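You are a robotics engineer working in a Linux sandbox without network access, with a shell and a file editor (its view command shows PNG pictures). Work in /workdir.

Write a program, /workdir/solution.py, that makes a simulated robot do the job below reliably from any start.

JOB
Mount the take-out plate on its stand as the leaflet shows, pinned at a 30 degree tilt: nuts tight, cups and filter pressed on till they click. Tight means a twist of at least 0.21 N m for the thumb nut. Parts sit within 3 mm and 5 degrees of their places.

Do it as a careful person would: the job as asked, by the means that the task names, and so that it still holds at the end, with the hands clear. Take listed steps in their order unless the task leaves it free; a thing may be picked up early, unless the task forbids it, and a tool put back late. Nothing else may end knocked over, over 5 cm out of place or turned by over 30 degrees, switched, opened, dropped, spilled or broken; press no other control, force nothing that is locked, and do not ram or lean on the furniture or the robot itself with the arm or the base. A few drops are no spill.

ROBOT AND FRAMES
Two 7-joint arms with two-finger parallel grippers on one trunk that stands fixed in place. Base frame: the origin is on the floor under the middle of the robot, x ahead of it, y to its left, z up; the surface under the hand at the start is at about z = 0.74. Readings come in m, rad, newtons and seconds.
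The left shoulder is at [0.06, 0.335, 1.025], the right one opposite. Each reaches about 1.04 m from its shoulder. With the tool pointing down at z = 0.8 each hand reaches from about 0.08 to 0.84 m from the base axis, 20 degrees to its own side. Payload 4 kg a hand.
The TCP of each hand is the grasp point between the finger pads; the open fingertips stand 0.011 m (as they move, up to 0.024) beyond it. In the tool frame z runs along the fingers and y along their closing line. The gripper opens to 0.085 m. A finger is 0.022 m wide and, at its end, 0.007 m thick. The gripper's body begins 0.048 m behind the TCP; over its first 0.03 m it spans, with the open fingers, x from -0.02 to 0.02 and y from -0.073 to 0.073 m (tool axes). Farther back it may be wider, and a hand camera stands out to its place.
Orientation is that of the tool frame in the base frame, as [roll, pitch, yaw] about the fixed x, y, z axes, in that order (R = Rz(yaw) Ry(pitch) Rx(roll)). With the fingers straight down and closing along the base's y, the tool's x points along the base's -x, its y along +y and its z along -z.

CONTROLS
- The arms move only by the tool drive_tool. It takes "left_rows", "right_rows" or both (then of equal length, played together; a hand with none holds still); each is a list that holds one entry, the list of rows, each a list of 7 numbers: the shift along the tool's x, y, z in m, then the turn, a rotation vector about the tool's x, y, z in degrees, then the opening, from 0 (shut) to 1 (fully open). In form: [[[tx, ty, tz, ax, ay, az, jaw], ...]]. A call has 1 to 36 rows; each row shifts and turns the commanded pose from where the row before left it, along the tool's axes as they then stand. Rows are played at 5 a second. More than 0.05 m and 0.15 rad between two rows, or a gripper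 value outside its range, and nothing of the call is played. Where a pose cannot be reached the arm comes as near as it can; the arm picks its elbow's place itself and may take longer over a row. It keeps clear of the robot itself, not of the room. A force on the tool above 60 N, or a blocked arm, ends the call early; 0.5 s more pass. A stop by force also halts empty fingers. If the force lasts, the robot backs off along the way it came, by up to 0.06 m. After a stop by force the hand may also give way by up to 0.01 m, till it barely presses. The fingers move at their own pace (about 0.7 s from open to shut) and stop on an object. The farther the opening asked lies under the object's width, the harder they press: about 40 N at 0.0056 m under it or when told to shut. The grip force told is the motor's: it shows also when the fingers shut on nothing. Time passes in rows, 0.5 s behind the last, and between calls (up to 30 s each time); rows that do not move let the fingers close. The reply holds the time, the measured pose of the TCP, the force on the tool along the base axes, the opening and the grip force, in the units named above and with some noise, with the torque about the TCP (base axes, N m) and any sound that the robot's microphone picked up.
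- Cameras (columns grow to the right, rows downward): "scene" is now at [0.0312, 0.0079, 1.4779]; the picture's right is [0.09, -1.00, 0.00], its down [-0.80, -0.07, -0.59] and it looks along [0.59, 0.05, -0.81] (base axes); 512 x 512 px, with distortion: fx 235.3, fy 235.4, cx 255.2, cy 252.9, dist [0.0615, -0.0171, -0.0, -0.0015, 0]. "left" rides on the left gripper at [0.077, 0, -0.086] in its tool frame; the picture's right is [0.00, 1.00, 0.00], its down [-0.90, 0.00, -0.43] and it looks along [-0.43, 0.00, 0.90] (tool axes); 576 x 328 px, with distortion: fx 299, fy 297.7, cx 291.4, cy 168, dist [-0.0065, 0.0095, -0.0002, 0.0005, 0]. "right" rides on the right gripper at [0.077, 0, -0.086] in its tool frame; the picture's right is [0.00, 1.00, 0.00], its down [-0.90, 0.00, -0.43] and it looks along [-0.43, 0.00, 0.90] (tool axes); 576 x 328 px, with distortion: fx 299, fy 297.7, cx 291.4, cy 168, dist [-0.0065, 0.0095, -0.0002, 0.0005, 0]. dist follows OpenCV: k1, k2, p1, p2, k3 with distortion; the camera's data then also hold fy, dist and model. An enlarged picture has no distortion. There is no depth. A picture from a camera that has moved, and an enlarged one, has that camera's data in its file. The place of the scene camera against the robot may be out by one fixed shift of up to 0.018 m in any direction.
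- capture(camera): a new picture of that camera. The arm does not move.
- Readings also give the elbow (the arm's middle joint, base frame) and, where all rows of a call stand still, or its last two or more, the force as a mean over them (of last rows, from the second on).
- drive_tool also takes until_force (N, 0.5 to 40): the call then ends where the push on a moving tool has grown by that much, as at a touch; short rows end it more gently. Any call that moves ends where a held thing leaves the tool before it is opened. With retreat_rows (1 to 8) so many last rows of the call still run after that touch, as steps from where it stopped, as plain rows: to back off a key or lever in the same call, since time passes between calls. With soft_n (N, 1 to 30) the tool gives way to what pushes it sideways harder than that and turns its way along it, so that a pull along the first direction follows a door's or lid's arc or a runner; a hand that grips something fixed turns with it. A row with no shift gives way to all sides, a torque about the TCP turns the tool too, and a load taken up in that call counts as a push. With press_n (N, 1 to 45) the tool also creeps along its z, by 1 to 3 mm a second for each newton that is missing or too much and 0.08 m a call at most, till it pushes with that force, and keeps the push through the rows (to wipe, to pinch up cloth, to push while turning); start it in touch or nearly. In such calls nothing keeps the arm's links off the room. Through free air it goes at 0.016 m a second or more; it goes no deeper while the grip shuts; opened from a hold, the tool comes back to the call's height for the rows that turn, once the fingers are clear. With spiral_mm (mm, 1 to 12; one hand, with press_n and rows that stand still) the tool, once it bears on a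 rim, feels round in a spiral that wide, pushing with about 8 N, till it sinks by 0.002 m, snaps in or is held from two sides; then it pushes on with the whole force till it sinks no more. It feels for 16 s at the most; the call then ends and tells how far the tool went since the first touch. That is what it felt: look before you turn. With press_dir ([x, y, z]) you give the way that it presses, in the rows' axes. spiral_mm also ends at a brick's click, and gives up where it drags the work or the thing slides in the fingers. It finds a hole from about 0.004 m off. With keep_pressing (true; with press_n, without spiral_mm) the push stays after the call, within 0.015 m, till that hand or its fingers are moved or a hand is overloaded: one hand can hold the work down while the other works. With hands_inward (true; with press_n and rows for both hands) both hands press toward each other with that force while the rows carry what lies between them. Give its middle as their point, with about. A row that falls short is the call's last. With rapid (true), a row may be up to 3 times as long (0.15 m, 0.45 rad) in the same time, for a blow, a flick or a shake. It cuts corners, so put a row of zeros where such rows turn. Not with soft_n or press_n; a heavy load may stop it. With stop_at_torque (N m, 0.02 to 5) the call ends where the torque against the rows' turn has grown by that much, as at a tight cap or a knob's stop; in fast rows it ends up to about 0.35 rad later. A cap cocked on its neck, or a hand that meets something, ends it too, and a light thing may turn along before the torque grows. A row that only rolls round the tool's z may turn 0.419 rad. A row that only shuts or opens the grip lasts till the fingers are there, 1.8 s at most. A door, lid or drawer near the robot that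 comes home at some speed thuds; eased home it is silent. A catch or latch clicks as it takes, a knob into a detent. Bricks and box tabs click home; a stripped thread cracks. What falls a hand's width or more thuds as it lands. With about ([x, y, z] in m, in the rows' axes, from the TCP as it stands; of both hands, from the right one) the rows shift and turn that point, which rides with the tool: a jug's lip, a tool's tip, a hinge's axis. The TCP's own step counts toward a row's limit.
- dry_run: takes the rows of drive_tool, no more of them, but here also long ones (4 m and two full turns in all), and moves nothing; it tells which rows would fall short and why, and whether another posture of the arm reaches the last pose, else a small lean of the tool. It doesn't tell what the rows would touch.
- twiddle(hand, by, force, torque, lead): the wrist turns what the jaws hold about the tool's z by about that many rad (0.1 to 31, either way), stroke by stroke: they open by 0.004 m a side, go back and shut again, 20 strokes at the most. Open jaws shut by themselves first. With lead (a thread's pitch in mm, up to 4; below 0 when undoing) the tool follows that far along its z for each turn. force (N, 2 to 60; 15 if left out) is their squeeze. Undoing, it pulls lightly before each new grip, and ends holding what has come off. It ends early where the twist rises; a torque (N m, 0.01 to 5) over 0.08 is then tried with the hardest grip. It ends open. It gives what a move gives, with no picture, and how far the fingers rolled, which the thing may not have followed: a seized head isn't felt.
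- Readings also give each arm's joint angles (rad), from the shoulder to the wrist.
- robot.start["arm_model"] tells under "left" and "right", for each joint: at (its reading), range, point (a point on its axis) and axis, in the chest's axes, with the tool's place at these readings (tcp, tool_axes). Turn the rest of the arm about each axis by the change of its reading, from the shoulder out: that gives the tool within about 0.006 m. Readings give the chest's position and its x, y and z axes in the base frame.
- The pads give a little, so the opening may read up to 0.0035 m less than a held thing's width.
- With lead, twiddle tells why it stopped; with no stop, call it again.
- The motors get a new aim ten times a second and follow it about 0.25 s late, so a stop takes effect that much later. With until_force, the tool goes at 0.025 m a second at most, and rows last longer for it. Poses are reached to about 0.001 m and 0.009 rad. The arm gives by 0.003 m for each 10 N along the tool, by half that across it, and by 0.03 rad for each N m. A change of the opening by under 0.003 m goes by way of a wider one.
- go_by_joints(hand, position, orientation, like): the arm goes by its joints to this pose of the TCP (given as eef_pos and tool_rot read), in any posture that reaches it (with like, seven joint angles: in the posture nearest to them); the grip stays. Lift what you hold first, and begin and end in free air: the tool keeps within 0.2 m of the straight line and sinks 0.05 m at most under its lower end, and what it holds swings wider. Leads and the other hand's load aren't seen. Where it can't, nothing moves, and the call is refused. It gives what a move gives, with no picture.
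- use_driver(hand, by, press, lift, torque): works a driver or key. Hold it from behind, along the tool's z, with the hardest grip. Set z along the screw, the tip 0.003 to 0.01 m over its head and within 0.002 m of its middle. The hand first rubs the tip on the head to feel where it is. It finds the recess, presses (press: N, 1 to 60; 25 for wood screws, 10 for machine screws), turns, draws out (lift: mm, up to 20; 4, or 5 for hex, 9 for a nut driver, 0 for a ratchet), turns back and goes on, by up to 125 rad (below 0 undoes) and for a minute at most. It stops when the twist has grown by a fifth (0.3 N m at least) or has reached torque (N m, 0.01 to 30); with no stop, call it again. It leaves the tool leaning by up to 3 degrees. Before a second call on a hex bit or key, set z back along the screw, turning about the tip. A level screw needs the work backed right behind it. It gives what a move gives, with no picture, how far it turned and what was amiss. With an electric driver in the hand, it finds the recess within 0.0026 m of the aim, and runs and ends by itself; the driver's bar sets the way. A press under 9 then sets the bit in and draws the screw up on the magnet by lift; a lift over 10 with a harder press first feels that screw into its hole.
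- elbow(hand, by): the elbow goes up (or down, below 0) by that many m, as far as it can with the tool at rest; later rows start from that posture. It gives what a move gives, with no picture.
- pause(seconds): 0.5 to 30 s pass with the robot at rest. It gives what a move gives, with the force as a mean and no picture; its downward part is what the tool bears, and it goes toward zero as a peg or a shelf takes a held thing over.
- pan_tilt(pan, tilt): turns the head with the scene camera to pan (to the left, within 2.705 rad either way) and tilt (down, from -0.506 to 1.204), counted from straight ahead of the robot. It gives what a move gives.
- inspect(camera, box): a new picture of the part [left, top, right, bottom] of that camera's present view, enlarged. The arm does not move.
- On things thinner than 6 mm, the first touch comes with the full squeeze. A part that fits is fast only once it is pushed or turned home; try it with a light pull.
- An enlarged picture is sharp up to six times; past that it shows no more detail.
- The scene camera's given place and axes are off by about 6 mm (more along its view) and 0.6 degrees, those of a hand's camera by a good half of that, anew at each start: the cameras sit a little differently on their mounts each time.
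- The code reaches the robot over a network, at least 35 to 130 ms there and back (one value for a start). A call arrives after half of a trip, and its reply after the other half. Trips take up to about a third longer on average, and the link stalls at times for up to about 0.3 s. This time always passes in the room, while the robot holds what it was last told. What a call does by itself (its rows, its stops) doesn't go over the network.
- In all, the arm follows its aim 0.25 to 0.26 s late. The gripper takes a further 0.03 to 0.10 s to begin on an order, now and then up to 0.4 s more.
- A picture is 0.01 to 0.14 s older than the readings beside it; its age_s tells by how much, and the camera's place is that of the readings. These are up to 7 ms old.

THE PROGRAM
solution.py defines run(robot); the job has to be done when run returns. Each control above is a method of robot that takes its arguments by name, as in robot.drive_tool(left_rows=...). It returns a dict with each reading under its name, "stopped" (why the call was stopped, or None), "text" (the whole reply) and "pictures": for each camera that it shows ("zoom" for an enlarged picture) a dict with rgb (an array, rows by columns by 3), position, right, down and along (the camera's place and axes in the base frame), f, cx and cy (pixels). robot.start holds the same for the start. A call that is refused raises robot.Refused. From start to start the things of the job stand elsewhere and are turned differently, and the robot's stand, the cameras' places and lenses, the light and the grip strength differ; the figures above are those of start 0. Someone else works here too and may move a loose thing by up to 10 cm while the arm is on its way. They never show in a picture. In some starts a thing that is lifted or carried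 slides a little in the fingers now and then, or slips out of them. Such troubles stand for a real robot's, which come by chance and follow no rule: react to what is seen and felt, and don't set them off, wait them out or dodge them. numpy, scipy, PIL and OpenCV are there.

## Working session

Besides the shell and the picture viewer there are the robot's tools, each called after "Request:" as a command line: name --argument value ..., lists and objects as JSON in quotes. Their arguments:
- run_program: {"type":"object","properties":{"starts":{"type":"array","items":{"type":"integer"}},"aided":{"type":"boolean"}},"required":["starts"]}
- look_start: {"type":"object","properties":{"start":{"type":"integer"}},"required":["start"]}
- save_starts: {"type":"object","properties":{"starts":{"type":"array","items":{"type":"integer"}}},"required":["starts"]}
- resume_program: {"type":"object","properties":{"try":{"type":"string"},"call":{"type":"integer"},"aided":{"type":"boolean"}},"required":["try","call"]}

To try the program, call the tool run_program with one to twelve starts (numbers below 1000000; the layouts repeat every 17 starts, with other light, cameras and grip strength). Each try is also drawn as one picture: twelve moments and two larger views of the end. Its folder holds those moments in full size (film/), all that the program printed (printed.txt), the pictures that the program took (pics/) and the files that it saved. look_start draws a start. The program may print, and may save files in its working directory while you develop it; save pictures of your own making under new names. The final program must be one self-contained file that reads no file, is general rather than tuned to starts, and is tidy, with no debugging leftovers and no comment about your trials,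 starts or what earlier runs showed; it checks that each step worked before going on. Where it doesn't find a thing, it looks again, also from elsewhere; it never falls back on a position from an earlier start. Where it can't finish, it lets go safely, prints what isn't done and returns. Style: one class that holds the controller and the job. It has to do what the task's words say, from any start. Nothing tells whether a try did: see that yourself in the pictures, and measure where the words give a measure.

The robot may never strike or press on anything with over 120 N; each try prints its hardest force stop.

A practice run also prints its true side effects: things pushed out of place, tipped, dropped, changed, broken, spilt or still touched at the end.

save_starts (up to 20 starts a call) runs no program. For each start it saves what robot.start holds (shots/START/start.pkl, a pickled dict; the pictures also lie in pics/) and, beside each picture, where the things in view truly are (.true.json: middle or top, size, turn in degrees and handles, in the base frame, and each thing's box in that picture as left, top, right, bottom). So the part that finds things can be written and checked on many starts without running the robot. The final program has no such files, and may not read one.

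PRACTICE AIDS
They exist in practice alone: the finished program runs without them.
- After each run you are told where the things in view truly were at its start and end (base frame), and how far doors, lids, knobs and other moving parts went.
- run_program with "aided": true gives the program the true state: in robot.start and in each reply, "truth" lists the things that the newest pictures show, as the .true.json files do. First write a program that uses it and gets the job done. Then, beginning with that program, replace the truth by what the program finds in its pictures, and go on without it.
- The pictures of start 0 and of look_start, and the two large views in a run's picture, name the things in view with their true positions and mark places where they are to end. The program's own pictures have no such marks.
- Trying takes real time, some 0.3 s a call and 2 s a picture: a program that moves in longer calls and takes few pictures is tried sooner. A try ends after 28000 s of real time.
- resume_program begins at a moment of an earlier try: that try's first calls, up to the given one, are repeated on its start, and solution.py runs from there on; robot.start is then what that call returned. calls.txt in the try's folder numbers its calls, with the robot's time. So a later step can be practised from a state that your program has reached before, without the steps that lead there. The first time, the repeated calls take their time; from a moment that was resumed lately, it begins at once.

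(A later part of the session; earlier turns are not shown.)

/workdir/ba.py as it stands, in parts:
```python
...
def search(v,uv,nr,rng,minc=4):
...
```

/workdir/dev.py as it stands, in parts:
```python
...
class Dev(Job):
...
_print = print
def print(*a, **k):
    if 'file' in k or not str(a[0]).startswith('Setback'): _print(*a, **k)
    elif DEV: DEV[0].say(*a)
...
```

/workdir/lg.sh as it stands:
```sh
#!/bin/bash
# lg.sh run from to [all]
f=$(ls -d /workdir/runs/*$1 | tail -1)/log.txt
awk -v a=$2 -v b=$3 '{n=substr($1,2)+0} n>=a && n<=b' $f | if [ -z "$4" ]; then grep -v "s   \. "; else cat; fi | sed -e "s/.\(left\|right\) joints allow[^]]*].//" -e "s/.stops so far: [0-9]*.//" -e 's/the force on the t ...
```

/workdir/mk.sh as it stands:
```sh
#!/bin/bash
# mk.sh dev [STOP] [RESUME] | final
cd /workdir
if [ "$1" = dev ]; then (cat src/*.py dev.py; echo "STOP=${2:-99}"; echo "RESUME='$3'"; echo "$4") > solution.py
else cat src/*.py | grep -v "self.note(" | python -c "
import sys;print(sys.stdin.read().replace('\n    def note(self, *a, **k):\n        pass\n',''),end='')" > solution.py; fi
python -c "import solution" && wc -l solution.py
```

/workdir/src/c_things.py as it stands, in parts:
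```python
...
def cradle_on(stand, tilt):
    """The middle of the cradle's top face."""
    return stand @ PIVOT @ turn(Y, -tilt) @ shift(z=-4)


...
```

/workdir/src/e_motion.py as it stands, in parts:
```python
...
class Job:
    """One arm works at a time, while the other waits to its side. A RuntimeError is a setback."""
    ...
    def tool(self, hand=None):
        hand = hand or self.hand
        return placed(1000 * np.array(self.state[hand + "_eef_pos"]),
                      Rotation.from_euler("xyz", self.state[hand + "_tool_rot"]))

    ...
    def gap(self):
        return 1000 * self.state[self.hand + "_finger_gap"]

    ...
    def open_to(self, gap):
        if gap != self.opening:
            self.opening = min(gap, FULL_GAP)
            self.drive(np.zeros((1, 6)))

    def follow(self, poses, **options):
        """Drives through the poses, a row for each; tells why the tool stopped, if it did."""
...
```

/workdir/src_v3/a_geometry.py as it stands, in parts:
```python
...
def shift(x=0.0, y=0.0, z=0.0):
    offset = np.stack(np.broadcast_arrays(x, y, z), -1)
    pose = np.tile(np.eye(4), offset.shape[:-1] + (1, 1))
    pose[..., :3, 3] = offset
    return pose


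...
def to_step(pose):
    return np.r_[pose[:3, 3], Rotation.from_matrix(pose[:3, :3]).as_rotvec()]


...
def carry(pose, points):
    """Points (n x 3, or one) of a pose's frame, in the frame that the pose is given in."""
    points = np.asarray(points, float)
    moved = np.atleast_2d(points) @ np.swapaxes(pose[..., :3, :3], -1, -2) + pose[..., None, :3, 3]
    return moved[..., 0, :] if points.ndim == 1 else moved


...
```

```bash
cd /workdir && cat > t_x.py <<'E'
import glob,re,numpy as np
np.set_printoptions(precision=1,suppress=True,linewidth=200)
rows=[]
for f in sorted(glob.glob('runs/01[78]*/log.txt')):
    P=[];D=[];step='';ins=[];lean=0;F=None;hand=''
    for l in open(f):
        l=re.sub(r' +',' ',l.strip()).replace('[ ','[').replace(' ]',']'); w=l.split(' ')
        g=lambda k: np.array(re.search(k+r' \[([^\]]*)\]',l)[1].split(),float)
        if len(w)<4: continue
        if w[2]=='STEP': step=l; ins=[]
        if w[2]=='plan': lean=int(re.search(r'lean (\d+)',l)[1]); pt=g('part in tool'); hand=w[3][0]; ins=[]
        if w[2]=='in': ins.append(g('in')[:3])
        if w[2]=='seated' and w[3]=='plate': P.append(g('moved')[[0,1,5]])
        if w[2]=='in' and 'dowel' in step: D.append(round(-g('in')[2],1))
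        if w[2]=='STEP' and 'dowel' in step and int(w[3])<15: D.append('|')
        if w[2]=='seated' and w[3] in('cup','filter') and ins:
            a=np.radians(lean)*np.sign(pt[0] or 1); v=ins[-1]
            rows.append((w[3][0],hand,lean*np.sign(pt[0] or 1),len(ins),v[0]*np.cos(a)-v[2]*np.sin(a),v[1],v[0]*np.sin(a)+v[2]*np.cos(a),np.hypot(*g('moved')[3:5]),float(re.search(r'truetilt (\S+)',l)[1])-30)); ins=[]
    print(f[5:-8],P[0] if P else '',P[-1] if P else '',*D)
for k in 'cf':
  for n in (1,2,3,4):
    R=np.array([r[2:] for r in rows if r[0]==k and r[3]==n])
    if len(R): print(k,n,len(R),'lat',np.percentile(abs(R[:,2]),(50,90,100)),'depth',np.percentile(R[:,4],(0,50,100)),'vis tilt',np.percentile(R[:,5],(50,90,100)),'true',np.percentile(R[:,6],(0,10,50,90,100)))
for r in sorted(rows,key=lambda r:-r[7])[:12]: print(r[0],r[1],np.array(r[2:]))
E
python t_x.py
```

```text
017_start10 [-0.   0.2  0.1] [-1.1  1.8  0. ] | 0.6 | -0.7
017_start12 [-0.5  0.3  0.1] [-1.7  0.8  0.1] | -0.3 | -0.3
017_start13 [-1.1  0.1  0.1] [-1.  0. -0.] | -1.5 | -1.6
017_start14  
017_start15 [ 0.2 -1.   0.1] [-1.6  0.6  0.1] | -0.8 | 16.8 -1.1
017_start16 [-0.3 -1.3  0.1] [-1.2  0.4 -0.2] | 18.4 -0.6 | 16.5 -1.3
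017_start3 [-1.9  1.  -0.2] [-1.3  0.6  0.2] | 15.1 -2.1 | 16.5 -2.3
017_start4 [-2.4 -0.3 -0. ] [-0.7  0.9 -0.1] | 21.2 2.1 | 20.9 1.6
017_start6 [-1.2  0.7 -0. ] [-1.6  0.6  0.1] | -1.7 | 0.7
017_start8 [0.1 0.7 0.2] [0.1 0.7 0.2]
017_start9 [-0.5  0.9  0.1] [-1.3  0.9 -0. ] | -0.4 | -0.8
018_start18 [-0.8  1.  -0. ] [-1.2  1.4  0.1] | -1.1 | -1.1
018_start19 [-1.  -0.4  0.1] [-0.8 -0.1  0.2] | -0.9 | -1.0
018_start20 [ 0.3  0.1 -0.7] [-0.9  0.4 -0.9] | 8.4 -1.1 | 16.7 -0.8
018_start22 [0.1 0.3 0.1] [-0.8 -0.1  0.1] | -1.2 | 17.7 -1.9
018_start23 [-0.5  1.1 -0. ] [-1.2  1.3  0.1] | -1.0 | -1.3
018_start24 [-0.9  1.4  0.1] [-1.4  1.  -0.1] | -0.9 | -0.9
018_start25 [-0.9  0.1  0. ] [-1.5  1.5 -0. ] | -1.2 | 15.6 -1.6
018_start27 [-0.5 -0.7  0. ] [-1.   1.4  0. ] | -1.3 | -1.0
018_start28 [-1.2  0.7 -0. ] [-1.2  0.9  0.1] | -0.1 | -1.0
018_start30 [-0.6  0.7 -0. ] [-0.9  1.  -0.1] | -0.9 | -0.7
018_start31 [ 0.1  1.2 -0.9] [ 0.1  1.1 -1. ] | 17.2 -1.5 | 16.9 8.7 16.7 2.3
018_start51 [-0.3 -0.7  0.1] [-0.3 -0.7  0.1] | 23.6 2.8 -0.8 | -0.7
c 2 123 lat [0.5 1.5 2.9] depth [-2.7  0.2  2.2] vis tilt [0.7 2.  5.7] true [-6. -2.  0.  0.  3.]
c 3 1 lat [3.6 3.6 3.6] depth [0.4 0.4 0.4] vis tilt [1.4 1.4 1.4] true [1. 1. 1. 1. 1.]
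c 4 1 lat [1.5 1.5 1.5] depth [1.4 1.4 1.4] vis tilt [2.2 2.2 2.2] true [1. 1. 1. 1. 1.]
f 1 20 lat [0.4 0.9 1. ] depth [-2.9 -0.2  0.3] vis tilt [0.2 0.3 0.4] true [0. 0. 0. 0. 0.]
f 2 1 lat [2.2 2.2 2.2] depth [0.4 0.4 0.4] vis tilt [0.3 0.3 0.3] true [0. 0. 0. 0. 0.]
c l [15.   2.   1.6  0.2  0.1  5.7 -6. ]
c l [15.   2.  -0.   0.2  0.5  3.3 -3. ]
c l [15.   2.  -1.6  0.6  2.1  3.2 -3. ]
c l [ 0.   2.   0.  -0.1 -0.2  3.2 -4. ]
c l [15.   2.  -1.4  0.3  1.3  2.9 -3. ]
c l [ 0.   2.   0.6  0.6 -0.2  2.6 -1. ]
c l [-60.    4.    1.5   0.6   1.4   2.2   1. ]
c l [60.   2.  -0.3 -0.   0.2  2.2 -2. ]
c l [ 0.   2.  -1.  -0.7  0.2  2.2 -1. ]
c l [ 0.   2.  -0.1  0.3 -0.1  2.1 -3. ]
c l [15.   2.   0.1 -0.4  0.   2.1 -2. ]
c l [15.   2.  -0.2  0.3 -0.5  2.1 -2. ]
```

```bash
cd /workdir && for r in 018_start20 018_start31 018_start22 018_start18; do n=$(grep "seated plate" runs/$r/log.txt | head -1 | cut -d' ' -f1 | tr -d '#'); echo $r; ./lg.sh $r $((n-14)) $n all | grep -v "s \. [gd].*gap [0-9.]* $" | cut -c1-165; done; grep -h -A9 "hold plate" runs/01[78]*/log.txt | grep "s in " | sed -e 's/  */ /g' | cut -d' ' -f4- | tr '\n' ' '
```

```text
018_start20
#83 190s again plate S [-118.4 374.3 22.4] tilt 0.4 score 1.17 moved [0.3 0.1 0. 0.1 0. 0.1] err [0.9 -0.1 -0.6] truetilt 0 priorerr [0.5 -0.1 -0.6] 
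#85 194s . drive l [380.6 373.8 771.1] F [-0.3 0.5 -1.2] gap 63.9 {'until_force': 6} 
#89 204s hold plate S [-37. -0.9 159.9] tilt 30.0 score 0.27 moved [0. 0. 0. -0. -0. 0.] err [0.1 0. 0.1] truetilt 30 priorerr [0.1 0. 0.1] 
#90 206s . drive l [476.7 -0.1 877.4] F [-0.1 -0.4 -4.2] gap 54.1 {'until_force': 5} 
#91 208s . drive l [481.4 -1.2 867.1] F [0.5 0.1 -4.5] gap 54.1 {'until_force': 5} ['stopped in row 8: FORCE
#91 208s in [0.9 0.1 -21.1 -0. -0.2 -0.1] 
#92 226s . drive l [492.6 -1.1 847.6] F [-4. 8.2 0.9] gap 54.1 {'press_n': 12, 'spiral_mm': 4} ['the left tool went since the first touch: [0.0003, -0.0004, -0.0009]
#92 226s in [0.8 0.2 1.4 0. -0.9 1.2] 
#95 230s seated plate S [-2.1 -0.1 99.3] tilt 29.5 score 0.61 moved [0.3 0.1 -2.3 1.1 0.5 -0.7] err [2. 0.8 -1.7] truetilt 30 priorerr [0.5 0.9 0.1] ((0.83), (2.4))
#95 230s STEP 8 mount ['left thumb nut'] real 154 cpu 13
018_start31
#86 196s again plate S [-111. 361.9 22.8] tilt 0.2 score 1.07 moved [0.1 0.3 -0. 0.1 -0. 0.1] err [-0. 0.3 -0.2] truetilt 0 priorerr [-0.2 0.5 -0.2] 
#88 200s . drive l [230.7 601.2 771.4] F [0.6 0.3 0.5] gap 64.5 {'until_force': 6} 
#92 211s hold plate S [-36.7 -0. 158.9] tilt 30.0 score 0.28 moved [-0. 0. 0. 0. -0. 0.] err [1.6 0.4 -3.5] truetilt 30 priorerr [1.6 0.4 -3.5] 
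#93 214s . drive l [548.7 406.5 876.9] F [0.4 0. -4.] gap 54.1 {'until_force': 5} 
#94 218s . drive l [559.1 416.8 851.2] F [-0.6 -2. -1.3] gap 54.1 {'until_force': 5} ['stopped in row 18: FORCE
#94 218s in [0.6 0.5 -3.2 -0. 0.1 -0.3] 
#95 220s . drive l [559.3 416.7 851.1] F [-3.9 -3.3 7.1] gap 54.1 {'press_n': 12} 
#95 220s in [0.8 0.5 -3.1 -0. 0.1 -0.3] 
#96 237s . drive l [560.7 416.5 849.6] F [-3. -4.1 2.4] gap 54.1 {'press_n': 12, 'spiral_mm': 4} ['the left tool went since the first touch: [0.0014, -0.0001, -0.001
#96 237s in [1.9 0.5 -1.3 1.7 0.4 1.2] 
#99 240s seated plate S [-2.5 1. 99.4] tilt 30.2 score 0.66 moved [0.1 1.2 -2. 1. -0.1 -0.9] err [0.2 1.3 -1.6] truetilt 30 priorerr [0.1 -0.1 0.1] ((0.88), (2.4))
#99 240s STEP 8 mount ['left thumb nut'] real 158 cpu 13
018_start22
#98 239s examine plate S [-158.7 365.2 22.3] tilt 0.5 score 0.88 err [-0.4 0.2 -0.7] truetilt 0 
#98 239s plan left final [inf 4.] lean 0 part in tool [0. -0. 20.3]
#101 244s again plate S [-158.3 365.6 22.3] tilt 0.6 score 1.01 moved [0.5 0.2 0. 0.3 0. -0.] err [-0.4 0.8 -0.7] truetilt 0 priorerr [-0.4 0.2 -0.7] 
#103 248s . drive l [159.1 604.9 771.] F [0.2 0.5 0.2] gap 64.4 {'until_force': 6} 
#107 259s hold plate S [-37.3 -0.2 157.4] tilt 29.9 score 0.30 moved [0. -0. 0. -0. -0. -0.] err [0. 0.3 0.5] truetilt 29 priorerr [0. 0.3 0.5] 
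#108 261s . drive l [513. 441.5 876.7] F [-0.5 -0.2 -4.1] gap 53.8 {'until_force': 5} 
#109 266s . drive l [525.2 453.7 848.3] F [-0.4 -0.6 -3.7] gap 53.8 {'until_force': 5} ['stopped in row 20: FORCE
#109 266s in [0.6 -0. 0.5 -0.1 -0.2 -0.3] 
#112 269s seated plate S [-2.1 0.1 98.9] tilt 30.2 score 0.63 moved [0.1 0.3 -2.5 1. -0.1 0.1] err [1.6 1.1 -2.1] truetilt 30 priorerr [0.8 0. 0.1] ((0.89), (2.6))
#112 269s STEP 8 mount ['left thumb nut'] real 169 cpu 16
018_start18
#78 184s again plate S [-157.3 388. 21.] tilt 5.5 score 1.03 moved [0.3 -0.3 -0. 0.1 0.3 -0.1] err [-0.1 -0.5 -0.9] truetilt 5 priorerr [-0.5 -0.2 -1.] 
#80 188s . drive l [391.2 388.4 769.7] F [-0.1 0. -0.2] gap 64.5 {'until_force': 6} 
#84 198s hold plate S [-34.8 -0.3 154.8] tilt 29.9 score 0.52 moved [0. 0. 0. -0. -0. 0.] err [0.8 -0.1 0.3] truetilt 29 priorerr [0.8 -0.1 0.3] 
#85 201s . drive l [525.5 -0.1 877.8] F [0. -0.5 -4.1] gap 54.1 {'until_force': 5} 
#86 205s . drive l [541.8 1. 848.8] F [-0.6 1. -3.1] gap 54.1 {'until_force': 5} ['stopped in row 20: FORCE
#86 205s in [-0.1 0.2 0.2 -0.1 -0. -0.] 
#89 208s seated plate S [-3.1 0.8 98.6] tilt 30.0 score 0.65 moved [-0.8 1. -2.3 1.1 -0. -0.] err [1. 0.3 -2.4] truetilt 30 priorerr [0.5 -0.6 0.1] ((0.88), (2.7))
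#89 208s STEP 8 mount ['left thumb nut'] real 131 cpu 12
[ 0.7 0.5 0.6 0. 0.1 -0. ]  [ 0.2 -0.2 1.1 0. -0. -0. ]  [-0.1 -0.2 0.5 -0.2 0.2 0.1]  [-0.1 0.3 -0.5 -0.2 0.1 -0.1]  [-0.2 0.8 -0.2 0. 0. -0. ]  [ 0.3 0. -1.2 0.2 0.1 -0. ]  [-0.2 -0.3 -1.7 -0.2 0.1 0.1]  [ 0.3 -0.1 0.2 0.1 -0.2 -0.1]  [ 1.1 0.8 0.7 -0.1 -0.2 -0.2]  [ 0.5 -0.2 0.6 0. 0.1 -0. ]  [-0.1 0.2 0.2 -0.1 -0. -0. ]  [-0.1 -0.2 0.2 0. 0.1 -0.1]  [ 0.9 0.1 -21.1 -0. -0.2 -0.1]  [ 0.8 0.2 1.4 0. -0.9 1.2]  [ 0.6 -0. 0.5 -0.1 -0.2 -0.3]  [-0.1 0.6 -0.1 -0. 0.1 0.1]  [-0.6 -0.6 0.5 0.2 -0.1 -0.2]  [ 0.1 0.7 0.4 0.1 0.1 -0. ]  [ 0.3 0.6 0.6 0. -0. -0.2]  [-0.1 -0.6 0.7 -0.1 0.1 -0. ]  [ 0.7 0.6 0.6 -0.1 0.1 -0. ]  [ 0.6 0.5 -3.2 -0. 0.1 -0.3]  [ 0.8 0.5 -3.1 -0. 0.1 -0.3]  [ 1.9 0.5 -1.3 1.7 0.4 1.2]  [ 0. 0.7 0.2 -0.2 0.1 -0.1]  
```

```bash
cd /workdir && cat > x1.py <<'E'
def push(s, axis, force, **o):
    C = cradle_on(s.stand, 30); s.aim = s.tool(); T0 = s.tool()
    for i in range(16):
        s.follow([shift(*-0.7 * axis) @ s.aim] * 4)
        F = np.array(s.state[s.hand + '_ft_force']) @ C[:3, :3]; Q = np.array(s.state[s.hand + '_wrist_torque']) @ C[:3, :3]
        s.robot.capture(camera=s.hand); t = min([t for t in s.robot.truth if t['name'] == 'bellows cup'], key=lambda t: norm(np.array(t['centre']) * 1e3 - s.tool()[:3, 3]))
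        _print(i, ((s.tool() - T0)[:3, 3] @ C[:3, :3]).round(2).tolist(), np.degrees(to_step(inv(T0) @ s.tool())[3:]), 'F', F, 'Q', 1000 * Q, 'gap', round(s.gap(), 1), carry(inv(C), np.array(t['centre']) * 1e3), t['tilt'], s.clicked)
        if F[2] > 15: break
Dev.push = push
E
./mk.sh dev 15 /workdir/runs/018_start27/state15.pkl "$(cat x1.py)"; grep "STEP 15" runs/018_start27/log.txt; sed -n '392,394p' runs/018_start27/calls.txt
```

```text
1705 solution.py
#393 1299s STEP 15 mount ['rear left cup'] real 968 cpu 97
392 1299.0 s drive_tool
393 1299.1 s inspect
394 1302.4 s go_by_joints
```

Request:
resume_program --try "018_start27" --call 393 --aided true

```text
start 27: the program ran to its end; ended at 1380 s after 58 calls; force stops 0; side effects: none; picture: runs/019_start27/film.png
truly, at the start (base frame, m): take-out plate middle [0.501, 0.368, 0.763], turned -83.0 degrees; locating dowel middle [0.601, -0.417, 0.757], turned -148.0 degrees; locating dowel middle [0.712, -0.174, 0.757], turned -123.0 degrees; index pin middle [0.598, -0.237, 0.75], turned -141.0 degrees; bellows cup middle [0.622, 0.409, 0.763], turned -72.0 degrees; bellows cup middle [0.691, 0.482, 0.75], turned -146.0 degrees; bellows cup middle [0.634, 0.365, 0.763], turned 42.0 degrees; bellows cup middle [0.802, 0.276, 0.753], turned -58.0 degrees; bellows cup middle [0.718, 0.128, 0.753], turned -129.0 degrees; bellows cup middle [0.709, 0.045, 0.753], turned 131.0 degrees; thumb nut middle [0.535, -0.218, 0.748], turned 11.0 degrees; thumb nut middle [0.667, -0.214, 0.748], turned -151.0 degrees; vacuum filter middle [0.519, -0.345, 0.754], turned -1.0 degrees; tilt cradle middle [0.6, 0.002, 0.833], turned to -0.0 degrees (shut 0.0, open 60.0); plate rest middle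 [0.475, 0.343, 0.746], turned -81.0 degrees; dowel holder middle [0.66, -0.35, 0.752], turned -90.0 degrees
truly, at the end (base frame, m): take-out plate middle [0.596, 0.0, 0.841], turned -90.0 degrees; locating dowel middle [0.598, 0.073, 0.837], turned -52.0 degrees; index pin middle [0.552, -0.169, 0.807], turned 149.0 degrees; bellows cup middle [0.619, 0.103, 0.871], turned -136.0 degrees; bellows cup middle [0.691, 0.482, 0.75], turned -146.0 degrees; bellows cup middle [0.634, 0.365, 0.763], turned 42.0 degrees; bellows cup middle [0.802, 0.276, 0.753], turned -58.0 degrees; bellows cup middle [0.558, 0.103, 0.836], turned -137.0 degrees; bellows cup middle [0.589, 0.103, 0.853], turned -41.0 degrees; thumb nut middle [0.594, 0.042, 0.846], turned 71.0 degrees; thumb nut middle [0.594, -0.042, 0.846], turned -105.0 degrees; vacuum filter middle [0.588, 0.0, 0.854], turned 76.0 degrees
truly, parts that move: tilt cradle turns from 0 (shut) to 60 (open) degrees: -0 at the start, -0 to 30.1 on the way, 29.8 at the end
0 [-0.09, 0.0, 0.05] [ 0.2  0.1 -0. ] F [-4.4 -0.7 -0.1] Q [-38.2  80.1  33.6] gap 20.9 [ 34.  102.7  30.5] 29 False
1 [-0.09, 0.0, 0.05] [ 0.2  0.1 -0. ] F [-3.7  0.  -0.5] Q [-33.2 130.1  42.3] gap 20.9 [ 34.  102.7  30.5] 29 False
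2 [0.05, 0.0, 0.09] [ 0.1  0.1 -0. ] F [-4.9  0.6  2.5] Q [ -8.5 150.    4.9] gap 20.9 [ 34.  102.7  30.5] 29 False
3 [-0.0, -0.1, 0.0] [ 0.2  0.1 -0. ] F [-4.   0.1  4.4] Q [ 72.1 139.9   4.6] gap 20.9 [ 34.  102.7  30.5] 29 False
4 [-0.0, -0.1, 0.0] [ 0.2  0.1 -0. ] F [-3.8 -0.1  2.2] Q [  1.5 170.   22.2] gap 20.9 [ 34.  102.7  30.5] 29 False
5 [1.16, -0.5, -0.79] [ 0.2  0.2 -0. ] F [-4.   0.6  4.1] Q [ 51.1 140.   28.2] gap 20.9 [ 34.9 102.7  30. ] 27 False
6 [1.25, -0.5, -0.84] [ 0.2  0.2 -0. ] F [-3.4 -0.5  5.1] Q [-25.9 140.   14.9] gap 20.9 [ 34.9 102.7  30. ] 26 False
7 [1.67, -0.7, -1.31] [0.2 0.4 0. ] F [-3.2  0.4  6.1] Q [  8.8 150.   -5.1] gap 20.3 [ 35.8 102.7  29.5] 25 False
8 [1.62, -0.7, -1.4] [0.2 0.3 0. ] F [-2.3  0.5  9. ] Q [ 64.7 110.   31.9] gap 20.3 [ 35.8 102.7  29.5] 25 False
9 [1.62, -0.7, -1.4] [0.2 0.3 0. ] F [-3.5  0.   7.4] Q [ 28.8 160.   29.6] gap 20.3 [ 35.8 102.7  29.5] 25 False
10 [1.59, -0.7, -1.84] [ 0.2  0.3 -0.1] F [-2.7  0.8  9.5] Q [ 13.8 170.    3.6] gap 20.3 [ 35.8 102.7  29.5] 25 False
11 [1.96, -0.5, -2.4] [ 0.2  0.2 -0. ] F [-4.2  0.3  9.9] Q [ 72.1 129.9   4.6] gap 20.3 [ 35.3 102.7  28.7] 25 False
12 [1.63, -0.6, -4.17] [ 0.2  0.3 -0. ] F [-3.5 -0.6  7.8] Q [ 68.4 169.9  18.2] gap 20.3 [ 35.1 102.7  26.4] 25 False
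13 [1.6, -0.6, -4.62] [ 0.2  0.3 -0. ] F [-3.7  0.3  7.8] Q [ 32.5 160.   15.9] gap 20.3 [ 35.1 102.7  26.4] 25 True
14 [1.46, -0.7, -5.46] [ 0.2  0.4 -0. ] F [-2.9  0.1  9.1] Q [ 32.4 120.   15.9] gap 20.3 [ 34.6 102.7  25.6] 25 True
15 [1.55, -0.7, -5.51] [0.2 0.2 0. ] F [-4.   0.7 11.5] Q [ 33.8 160.   38.2] gap 20.3 [ 34.6 102.7  25.6] 25 True
Not done: middle right cup, front right cup, rear right cup.
```

```bash
cd /workdir && cat > x1.py <<'E'
def rep_(s, i, T0):
    C = cradle_on(s.stand, 30)
    F = np.array(s.state[s.hand + '_ft_force']) @ C[:3, :3]; Q = np.array(s.state[s.hand + '_wrist_torque']) @ C[:3, :3]
    s.robot.capture(camera=s.hand); t = min([t for t in s.robot.truth if t['name'] == 'bellows cup'], key=lambda t: norm(np.array(t['centre']) * 1e3 - s.tool()[:3, 3]))
    _print(i, ((s.aim - T0)[:3, 3] @ C[:3, :3]), ((s.tool() - T0)[:3, 3] @ C[:3, :3]), 'F', F, 'gap', round(s.gap(), 1), carry(inv(C), np.array(t['centre']) * 1e3), t['tilt'], s.clicked)
    return F
def push(s, axis, force, **o):
    C = cradle_on(s.stand, 30); T0 = s.tool(); rep_(s, 'touch', T0)
    Job.push(s, axis, force); s.aim = s.tool(); rep_(s, 'pressed', T0)
    for i in range(6):
        s.follow([shift(*-0.7 * C[:3, X]) @ s.aim] * 4); rep_(s, i, T0)
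    s.open_to(27); rep_(s, 'open', T0); s.open_to(0); rep_(s, 'shut', T0)
    for i in range(12):
        s.follow([shift(*1.5 * axis) @ s.aim] * 4)
        if rep_(s, i, T0)[2] < -25: break
Dev.push = push
E
./mk.sh dev 15 /workdir/runs/018_start27/state15.pkl "$(cat x1.py)"
```

```text
1712 solution.py
```

Request:
resume_program --try "018_start27" --call 393 --aided true

```text
start 27: the program ran to its end; ended at 1971 s after 518 calls; force stops 0; side effects: none; picture: runs/020_start27/film.png
truly, at the start (base frame, m): take-out plate middle [0.501, 0.368, 0.763], turned -83.0 degrees; locating dowel middle [0.601, -0.417, 0.757], turned -148.0 degrees; locating dowel middle [0.712, -0.174, 0.757], turned -123.0 degrees; index pin middle [0.598, -0.237, 0.75], turned -141.0 degrees; bellows cup middle [0.622, 0.409, 0.763], turned -72.0 degrees; bellows cup middle [0.691, 0.482, 0.75], turned -146.0 degrees; bellows cup middle [0.634, 0.365, 0.763], turned 42.0 degrees; bellows cup middle [0.802, 0.276, 0.753], turned -58.0 degrees; bellows cup middle [0.718, 0.128, 0.753], turned -129.0 degrees; bellows cup middle [0.709, 0.045, 0.753], turned 131.0 degrees; thumb nut middle [0.535, -0.218, 0.748], turned 11.0 degrees; thumb nut middle [0.667, -0.214, 0.748], turned -151.0 degrees; vacuum filter middle [0.519, -0.345, 0.754], turned -1.0 degrees; tilt cradle middle [0.6, 0.002, 0.833], turned to -0.0 degrees (shut 0.0, open 60.0); plate rest middle [0.475, 0.343, 0.746], turned -81.0 degrees; dowel holder middle [0.66, -0.35, 0.752], turned -90.0 degrees
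truly, at the end (base frame, m): take-out plate middle [0.596, 0.0, 0.841], turned -90.0 degrees; index pin middle [0.552, -0.17, 0.807], turned 139.0 degrees; bellows cup middle [0.602, 0.116, 0.859], turned -50.0 degrees; bellows cup middle [0.602, 0.099, 0.872], turned -74.0 degrees; bellows cup middle [0.598, 0.086, 0.856], turned -133.0 degrees; bellows cup middle [0.469, -0.221, 0.753], turned -58.0 degrees; bellows cup middle [0.558, 0.103, 0.836], turned -137.0 degrees; bellows cup middle [0.586, 0.103, 0.853], turned -38.0 degrees; thumb nut middle [0.594, 0.042, 0.846], turned 71.0 degrees; thumb nut middle [0.594, -0.042, 0.846], turned -105.0 degrees; vacuum filter middle [0.588, 0.0, 0.854], turned 76.0 degrees
truly, parts that move: tilt cradle turns from 0 (shut) to 60 (open) degrees: -0 at the start, -0 to 30.3 on the way, 30.1 at the end
59 False
8 [ 1.1 -1.6 -1.8] [ -0.6  -1.  -10.7] F [ 5.1 -0.6  1.1] gap 20.0 [18.  99.7 38.7] 59 False
9 [ 1.1 -1.6 -0.3] [-1.1 -1.  -9.9] F [ 4.9 -1.2  0.4] gap 20.0 [17.1 99.7 39.2] 59 False
10 [ 1.1 -1.6  1.2] [-2. -1. -9.] F [4.2 0.5 0.6] gap 20.0 [15.9 99.7 41. ] 59 False
11 [ 1.1 -1.6  2.7] [-2.8 -0.9 -6.8] F [ 2.7 -0.5  0.1] gap 20.0 [14.6 99.7 42.9] 59 False
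touch [0. 0. 0.] [0. 0. 0.] F [-0.4  0.1 -0.8] gap 20.2 [ 34.  102.7  30.5] 30 False
pressed [ 0.2 -0.2 -3.6] [ 0.2 -0.2 -3.6] F [-5.2  2.9 12.4] gap 20.2 [ 34.3 102.7  26.9] 29 False
0 [-0.5 -0.2 -3.6] [ 0.2 -0.1 -3.7] F [-2.8  1.9 10.6] gap 20.2 [ 34.3 102.7  26.9] 30 False
1 [-1.2 -0.2 -3.6] [ 0.2 -0.1 -4. ] F [-2.4  3.4 11.3] gap 20.2 [ 34.3 102.7  26.9] 30 True
2 [-1.9 -0.2 -3.6] [ 0.2 -0.1 -4.1] F [-0.8  2.2  9.5] gap 20.2 [ 34.3 102.7  26.9] 30 True
3 [-2.6 -0.2 -3.6] [ 0.1 -0.1 -4.1] F [0.9 1.8 9.9] gap 20.2 [ 34.3 102.7  26.9] 30 True
4 [-3.3 -0.2 -3.6] [ 0.1 -0.1 -4.1] F [0.4 2.1 7.7] gap 20.2 [ 34.3 102.7  26.9] 30 True
5 [-4.  -0.2 -3.6] [ 0.1 -0.  -4.2] F [2.7 2.4 9.4] gap 20.2 [ 34.3 102.7  26.9] 30 True
open [-4.  -0.2 -3.6] [ 0.5  0.1 -3.9] F [0.5 0.5 0.3] gap 27.4 [ 34.3 102.7  26.9] 30 True
shut [-4.  -0.2 -3.6] [ 0.4  0.1 -4.1] F [1.4 0.2 1.8] gap 19.7 [ 33.8 102.7  26.1] 30 True
0 [-4.  -0.2 -2.1] [ 0.2  0.2 -4.2] F [4.5 1.2 7.1] gap 19.7 [ 33.8 102.7  26.1] 31 True
1 [-4.  -0.2 -0.6] [ 0.2  0.2 -4. ] F [ 5.6 -0.3  3.8] gap 19.7 [ 33.8 102.7  26.1] 31 True
2 [-4.  -0.2  0.9] [ 0.2  0.2 -4. ] F [ 5.4 -0.1  2.6] gap 19.7 [ 33.8 102.7  26.1] 31 True
3 [-4.  -0.2  2.4] [ 0.1  0.2 -4. ] F [ 6.3 -0.4  0.1] gap 19.7 [ 33.8 102.7  26.1] 31 True
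4 [-4.  -0.2  3.9] [ 0.   0.2 -3.9] F [ 7.4 -1.7 -3. ] gap 19.7 [ 33.8 102.7  26.1] 31 True
5 [-4.  -0.2  5.4] [-0.   0.3 -3. ] F [ 8.3 -2.  -6.5] gap 19.7 [ 34.3 102.7  26.9] 31 True
6 [-4.  -0.2  6.9] [-0.1  0.3 -2.5] F [ 7.9 -2.9 -7.2] gap 19.7 [ 33.4 102.7  27.4] 31 True
7 [-4.  -0.2  8.4] [ 0.1  0.2 -1.2] F [ 6.2 -1.6 -7.2] gap 19.7 [ 34.4 102.7  29.2] 31 True
8 [-4.  -0.2  9.9] [-0.   0.2  3.1] F [ 6.  -0.8 -0.6] gap 19.7 [ 33.3 103.7  33.3] 31 True
9 [-4.  -0.2 11.4] [-4.6 -0.9  5.1] F [-0.2  0.   0.4] gap 19.7 [ 29.8 101.7  35.3] 31 True
10 [-4.  -0.2 12.9] [-3.9  0.1  5.9] F [ 0.5 -0.2  0.1] gap 19.7 [ 30.3 102.7  36.1] 31 True
11 [-4.  -0.2 14.4] [-4.3 -0.1  7.5] F [ 0.   0.6 -0.6] gap 19.7 [ 30.  102.7  37.5] 31 True
Giving up: there were too many setbacks.
Not done: rear left cup, middle right cup, front right cup, rear right cup.
```

```bash
cd /workdir && head -44 runs/020_start27/printed.txt
```

```text
touch [0. 0. 0.] [0. 0. 0.] F [ 1.9 -0.2 -1.5] gap 20.7 [ 34.9 102.7  30. ] 27 False
pressed [ 0.4 -0.5 -4.7] [ 0.4 -0.5 -4.7] F [-2.3  1.9 10.1] gap 20.2 [ 35.1 102.7  26.4] 25 True
0 [-0.3 -0.5 -4.7] [ 0.4 -0.4 -4.7] F [-0.8  1.6 10.5] gap 20.2 [ 35.1 102.7  26.4] 25 True
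1 [-1.  -0.5 -4.7] [ 0.3 -0.4 -4.8] F [ 0.6  0.8 10.9] gap 20.2 [ 35.1 102.7  26.4] 25 True
2 [-1.7 -0.5 -4.7] [ 0.3 -0.4 -4.8] F [ 0.6  1.5 10.6] gap 20.2 [ 35.1 102.7  26.4] 25 True
3 [-2.4 -0.5 -4.7] [ 0.3 -0.4 -4.8] F [1.3 0.9 9.6] gap 20.2 [ 35.1 102.7  26.4] 25 True
4 [-3.1 -0.5 -4.7] [ 0.3 -0.4 -4.8] F [2.1 1.6 9.6] gap 20.2 [ 34.6 102.7  25.6] 25 True
5 [-3.8 -0.5 -4.7] [ 0.1 -0.4 -4.8] F [3.9 1.1 9.1] gap 20.2 [ 34.6 102.7  25.6] 26 True
open [-3.8 -0.5 -4.7] [ 0.  -0.3 -4.8] F [-0.4 -0.3  0.8] gap 27.3 [ 34.6 102.7  25.6] 26 True
shut [-3.8 -0.5 -4.7] [ 0.  -0.3 -4.8] F [-0.7 -0.3  0.3] gap 19.8 [ 34.6 102.7  25.6] 26 True
0 [-3.8 -0.5 -3.2] [-0.1 -0.2 -4.7] F [3.9 0.6 6.4] gap 19.8 [ 34.6 102.7  25.6] 26 True
1 [-3.8 -0.5 -1.7] [-0.1 -0.2 -4.7] F [ 3.2 -0.3  4.2] gap 19.8 [ 34.6 102.7  25.6] 26 True
2 [-3.8 -0.5 -0.2] [ 0.  -0.4 -4.8] F [4.9 0.6 1.2] gap 19.8 [ 34.6 102.7  25.6] 26 True
3 [-3.8 -0.5  1.3] [-0.1 -0.3 -4.7] F [ 5.9 -1.7 -3.3] gap 19.8 [ 34.6 102.7  25.6] 26 True
4 [-3.8 -0.5  2.8] [-0.1 -0.3 -4.6] F [ 7.9 -1.5 -4.8] gap 19.8 [ 35.1 102.7  26.4] 26 True
5 [-3.8 -0.5  4.3] [-0.  -0.2 -4.5] F [ 8.4 -2.3 -5.8] gap 19.8 [ 35.1 102.7  26.4] 26 True
6 [-3.8 -0.5  5.8] [ 0.2 -0.2 -3.1] F [ 9.3 -1.6 -4.8] gap 19.8 [ 34.8 102.7  27.8] 26 True
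7 [-3.8 -0.5  7.3] [ 0.2 -0.3 -1.7] F [ 6.5 -1.5 -7.7] gap 19.8 [ 35.3 102.7  28.7] 26 True
8 [-3.8 -0.5  8.8] [ 0.2 -0.2  3.1] F [ 6.3 -1.3 -1.3] gap 19.8 [ 34.7 102.7  33.6] 26 True
9 [-3.8 -0.5 10.3] [-2.  -0.2  5. ] F [2.7 0.2 0.1] gap 19.8 [ 32.6 102.7  36. ] 26 True
10 [-3.8 -0.5 11.8] [-4.1  0.2  5.4] F [1.  0.5 1.7] gap 19.8 [ 30.3 102.7  36.1] 25 True
11 [-3.8 -0.5 13.3] [-4.4  0.2  6.7] F [-0.2  0.2 -0.4] gap 19.8 [ 30.  102.7  37.5] 25 True
touch [0. 0. 0.] [0. 0. 0.] F [-2.1  1.3  1.9] gap 20.0 [ 34.3 102.7  35. ] 29 False
pressed [-0.1  0.1 -4.7] [-0.1  0.1 -4.7] F [-1.8  1.   5.5] gap 20.0 [ 34.9 102.7  30. ] 29 False
0 [-0.8  0.1 -4.7] [-0.2  0.2 -4.9] F [-0.9  1.1  7.1] gap 20.0 [ 34.9 102.7  30. ] 29 False
1 [-1.5  0.1 -4.7] [-0.2  0.2 -4.8] F [1.4 0.9 4.8] gap 20.0 [ 34.9 102.7  30. ] 29 False
2 [-2.2  0.1 -4.7] [-0.2  0.2 -4.8] F [0.9 1.6 5.3] gap 20.0 [ 34.9 102.7  30. ] 29 False
3 [-2.9  0.1 -4.7] [-0.4  0.2 -4.9] F [1.9 0.6 4.5] gap 20.0 [ 34.9 102.7  30. ] 29 False
4 [-3.6  0.1 -4.7] [-0.4  0.2 -4.9] F [2.2 1.  5.2] gap 20.0 [ 34.9 102.7  30. ] 29 False
5 [-4.3  0.1 -4.7] [-0.5  0.2 -4.9] F [1.7 1.4 3.7] gap 20.0 [ 34.9 102.7  30. ] 29 False
open [-4.3  0.1 -4.7] [-0.5  0.2 -4.8] F [-0.1 -0.1 -0.3] gap 27.1 [ 34.9 102.7  30. ] 29 False
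shut [-4.3  0.1 -4.7] [-0.5  0.3 -4.8] F [-0.2  1.1 -0.8] gap 20.2 [ 34.9 102.7  30. ] 29 False
0 [-4.3  0.1 -3.2] [-0.6  0.3 -4.8] F [4.1 0.7 0.9] gap 20.2 [ 34.9 102.7  30. ] 29 False
1 [-4.3  0.1 -1.7] [-0.6  0.3 -4.8] F [4.2 0.4 0.3] gap 20.2 [ 34.9 102.7  30. ] 29 False
2 [-4.3  0.1 -0.2] [-0.6  0.3 -4.6] F [ 6.  -0.4 -3.4] gap 20.2 [ 34.9 102.7  30. ] 29 False
3 [-4.3  0.1  1.3] [-0.5  0.3 -1.3] F [ 4.8  0.2 -0.5] gap 20.2 [ 34.7 102.7  33.6] 29 False
4 [-4.3  0.1  2.8] [-0.7  0.2 -0. ] F [ 4.6 -0.3 -0.4] gap 20.2 [ 34.3 102.7  35. ] 29 False
5 [-4.3  0.1  4.3] [-4.7  0.1  1. ] F [-0.6  0.7  0.2] gap 20.2 [ 30.3 102.7  36.1] 29 False
6 [-4.3  0.1  5.8] [-5.   0.   2.5] F [-0.6 -0.1  0.2] gap 20.2 [ 30.  102.7  37.5] 29 False
7 [-4.3  0.1  7.3] [-4.4 -0.2  3.4] F [-0.2  0.7  0.3] gap 20.2 [ 30.5 102.7  38.4] 29 False
8 [-4.3  0.1  8.8] [-5.   0.2  4.6] F [-0.1 -0.9  0.1] gap 20.2 [ 30.1 102.7  39.7] 29 False
9 [-4.3  0.1 10.3] [-4.9 -0.1  6.7] F [-0.1 -0.4  0.9] gap 20.2 [ 29.8 102.7  41.1] 29 False
10 [-4.3  0.1 11.8] [-4.8 -0.2  8.9] F [ 0.6 -0.4  0.5] gap 20.2 [ 29.9 102.7  43.3] 29 False
11 [-4.3  0.1 13.3] [-4.5  0.   9.5] F [-0.2 -0.1 -1. ] gap 20.2 [ 30.4 102.7  44.2] 29 False
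```

```bash
cd /workdir; ls; wc -l src/*; cat mk.sh
```

```text
an.sh
ba.py
dev.py
devlib.py
e1.py
e2.py
e3.py
e4.py
e5.py
e6.py
e7.py
ed.py
f1.txt
f2.txt
fake.py
fit_parts.py
fit_stand.py
fit_stand2.py
fk.sh
gather.py
gv.py
lab.py
leaflets.pkl
lg.sh
mk.sh
mont.py
mounts.pkl
mounts_ref.pkl
nuts.pkl
parts_look.pkl
parts_zoom.pkl
pics
rec.py
runs
sh.py
shots
solution.py
src
src_v1
src_v2
src_v3
standpar.pkl
start0
t_cal.py
t_cal2.py
t_chain.py
t_col.py
t_hold.py
t_kin.py
t_leaf.py
t_leaf2.py
t_mod.py
t_nut.py
t_ov.py
t_part.py
t_part2.py
t_pin.py
t_plan.py
t_prof.py
t_show.py
t_tilt.py
t_tone.py
t_x.py
tri.py
truths.py
v
x1.py
  135 src/a_geometry.py
  114 src/b_robot.py
  137 src/c_things.py
  462 src/d_vision.py
  245 src/e_motion.py
  179 src/f_looking.py
  213 src/g_handling.py
  126 src/h_job.py
 1611 total
#!/bin/bash
# mk.sh dev [STOP] [RESUME] | final
cd /workdir
if [ "$1" = dev ]; then (cat src/*.py dev.py; echo "STOP=${2:-99}"; echo "RESUME='$3'"; echo "$4") > solution.py
else cat src/*.py | grep -v "self.note(" | python -c "
import sys;print(sys.stdin.read().replace('\n    def note(self, *a, **k):\n        pass\n',''),end='')" > solution.py; fi
python -c "import solution" && wc -l solution.py
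```

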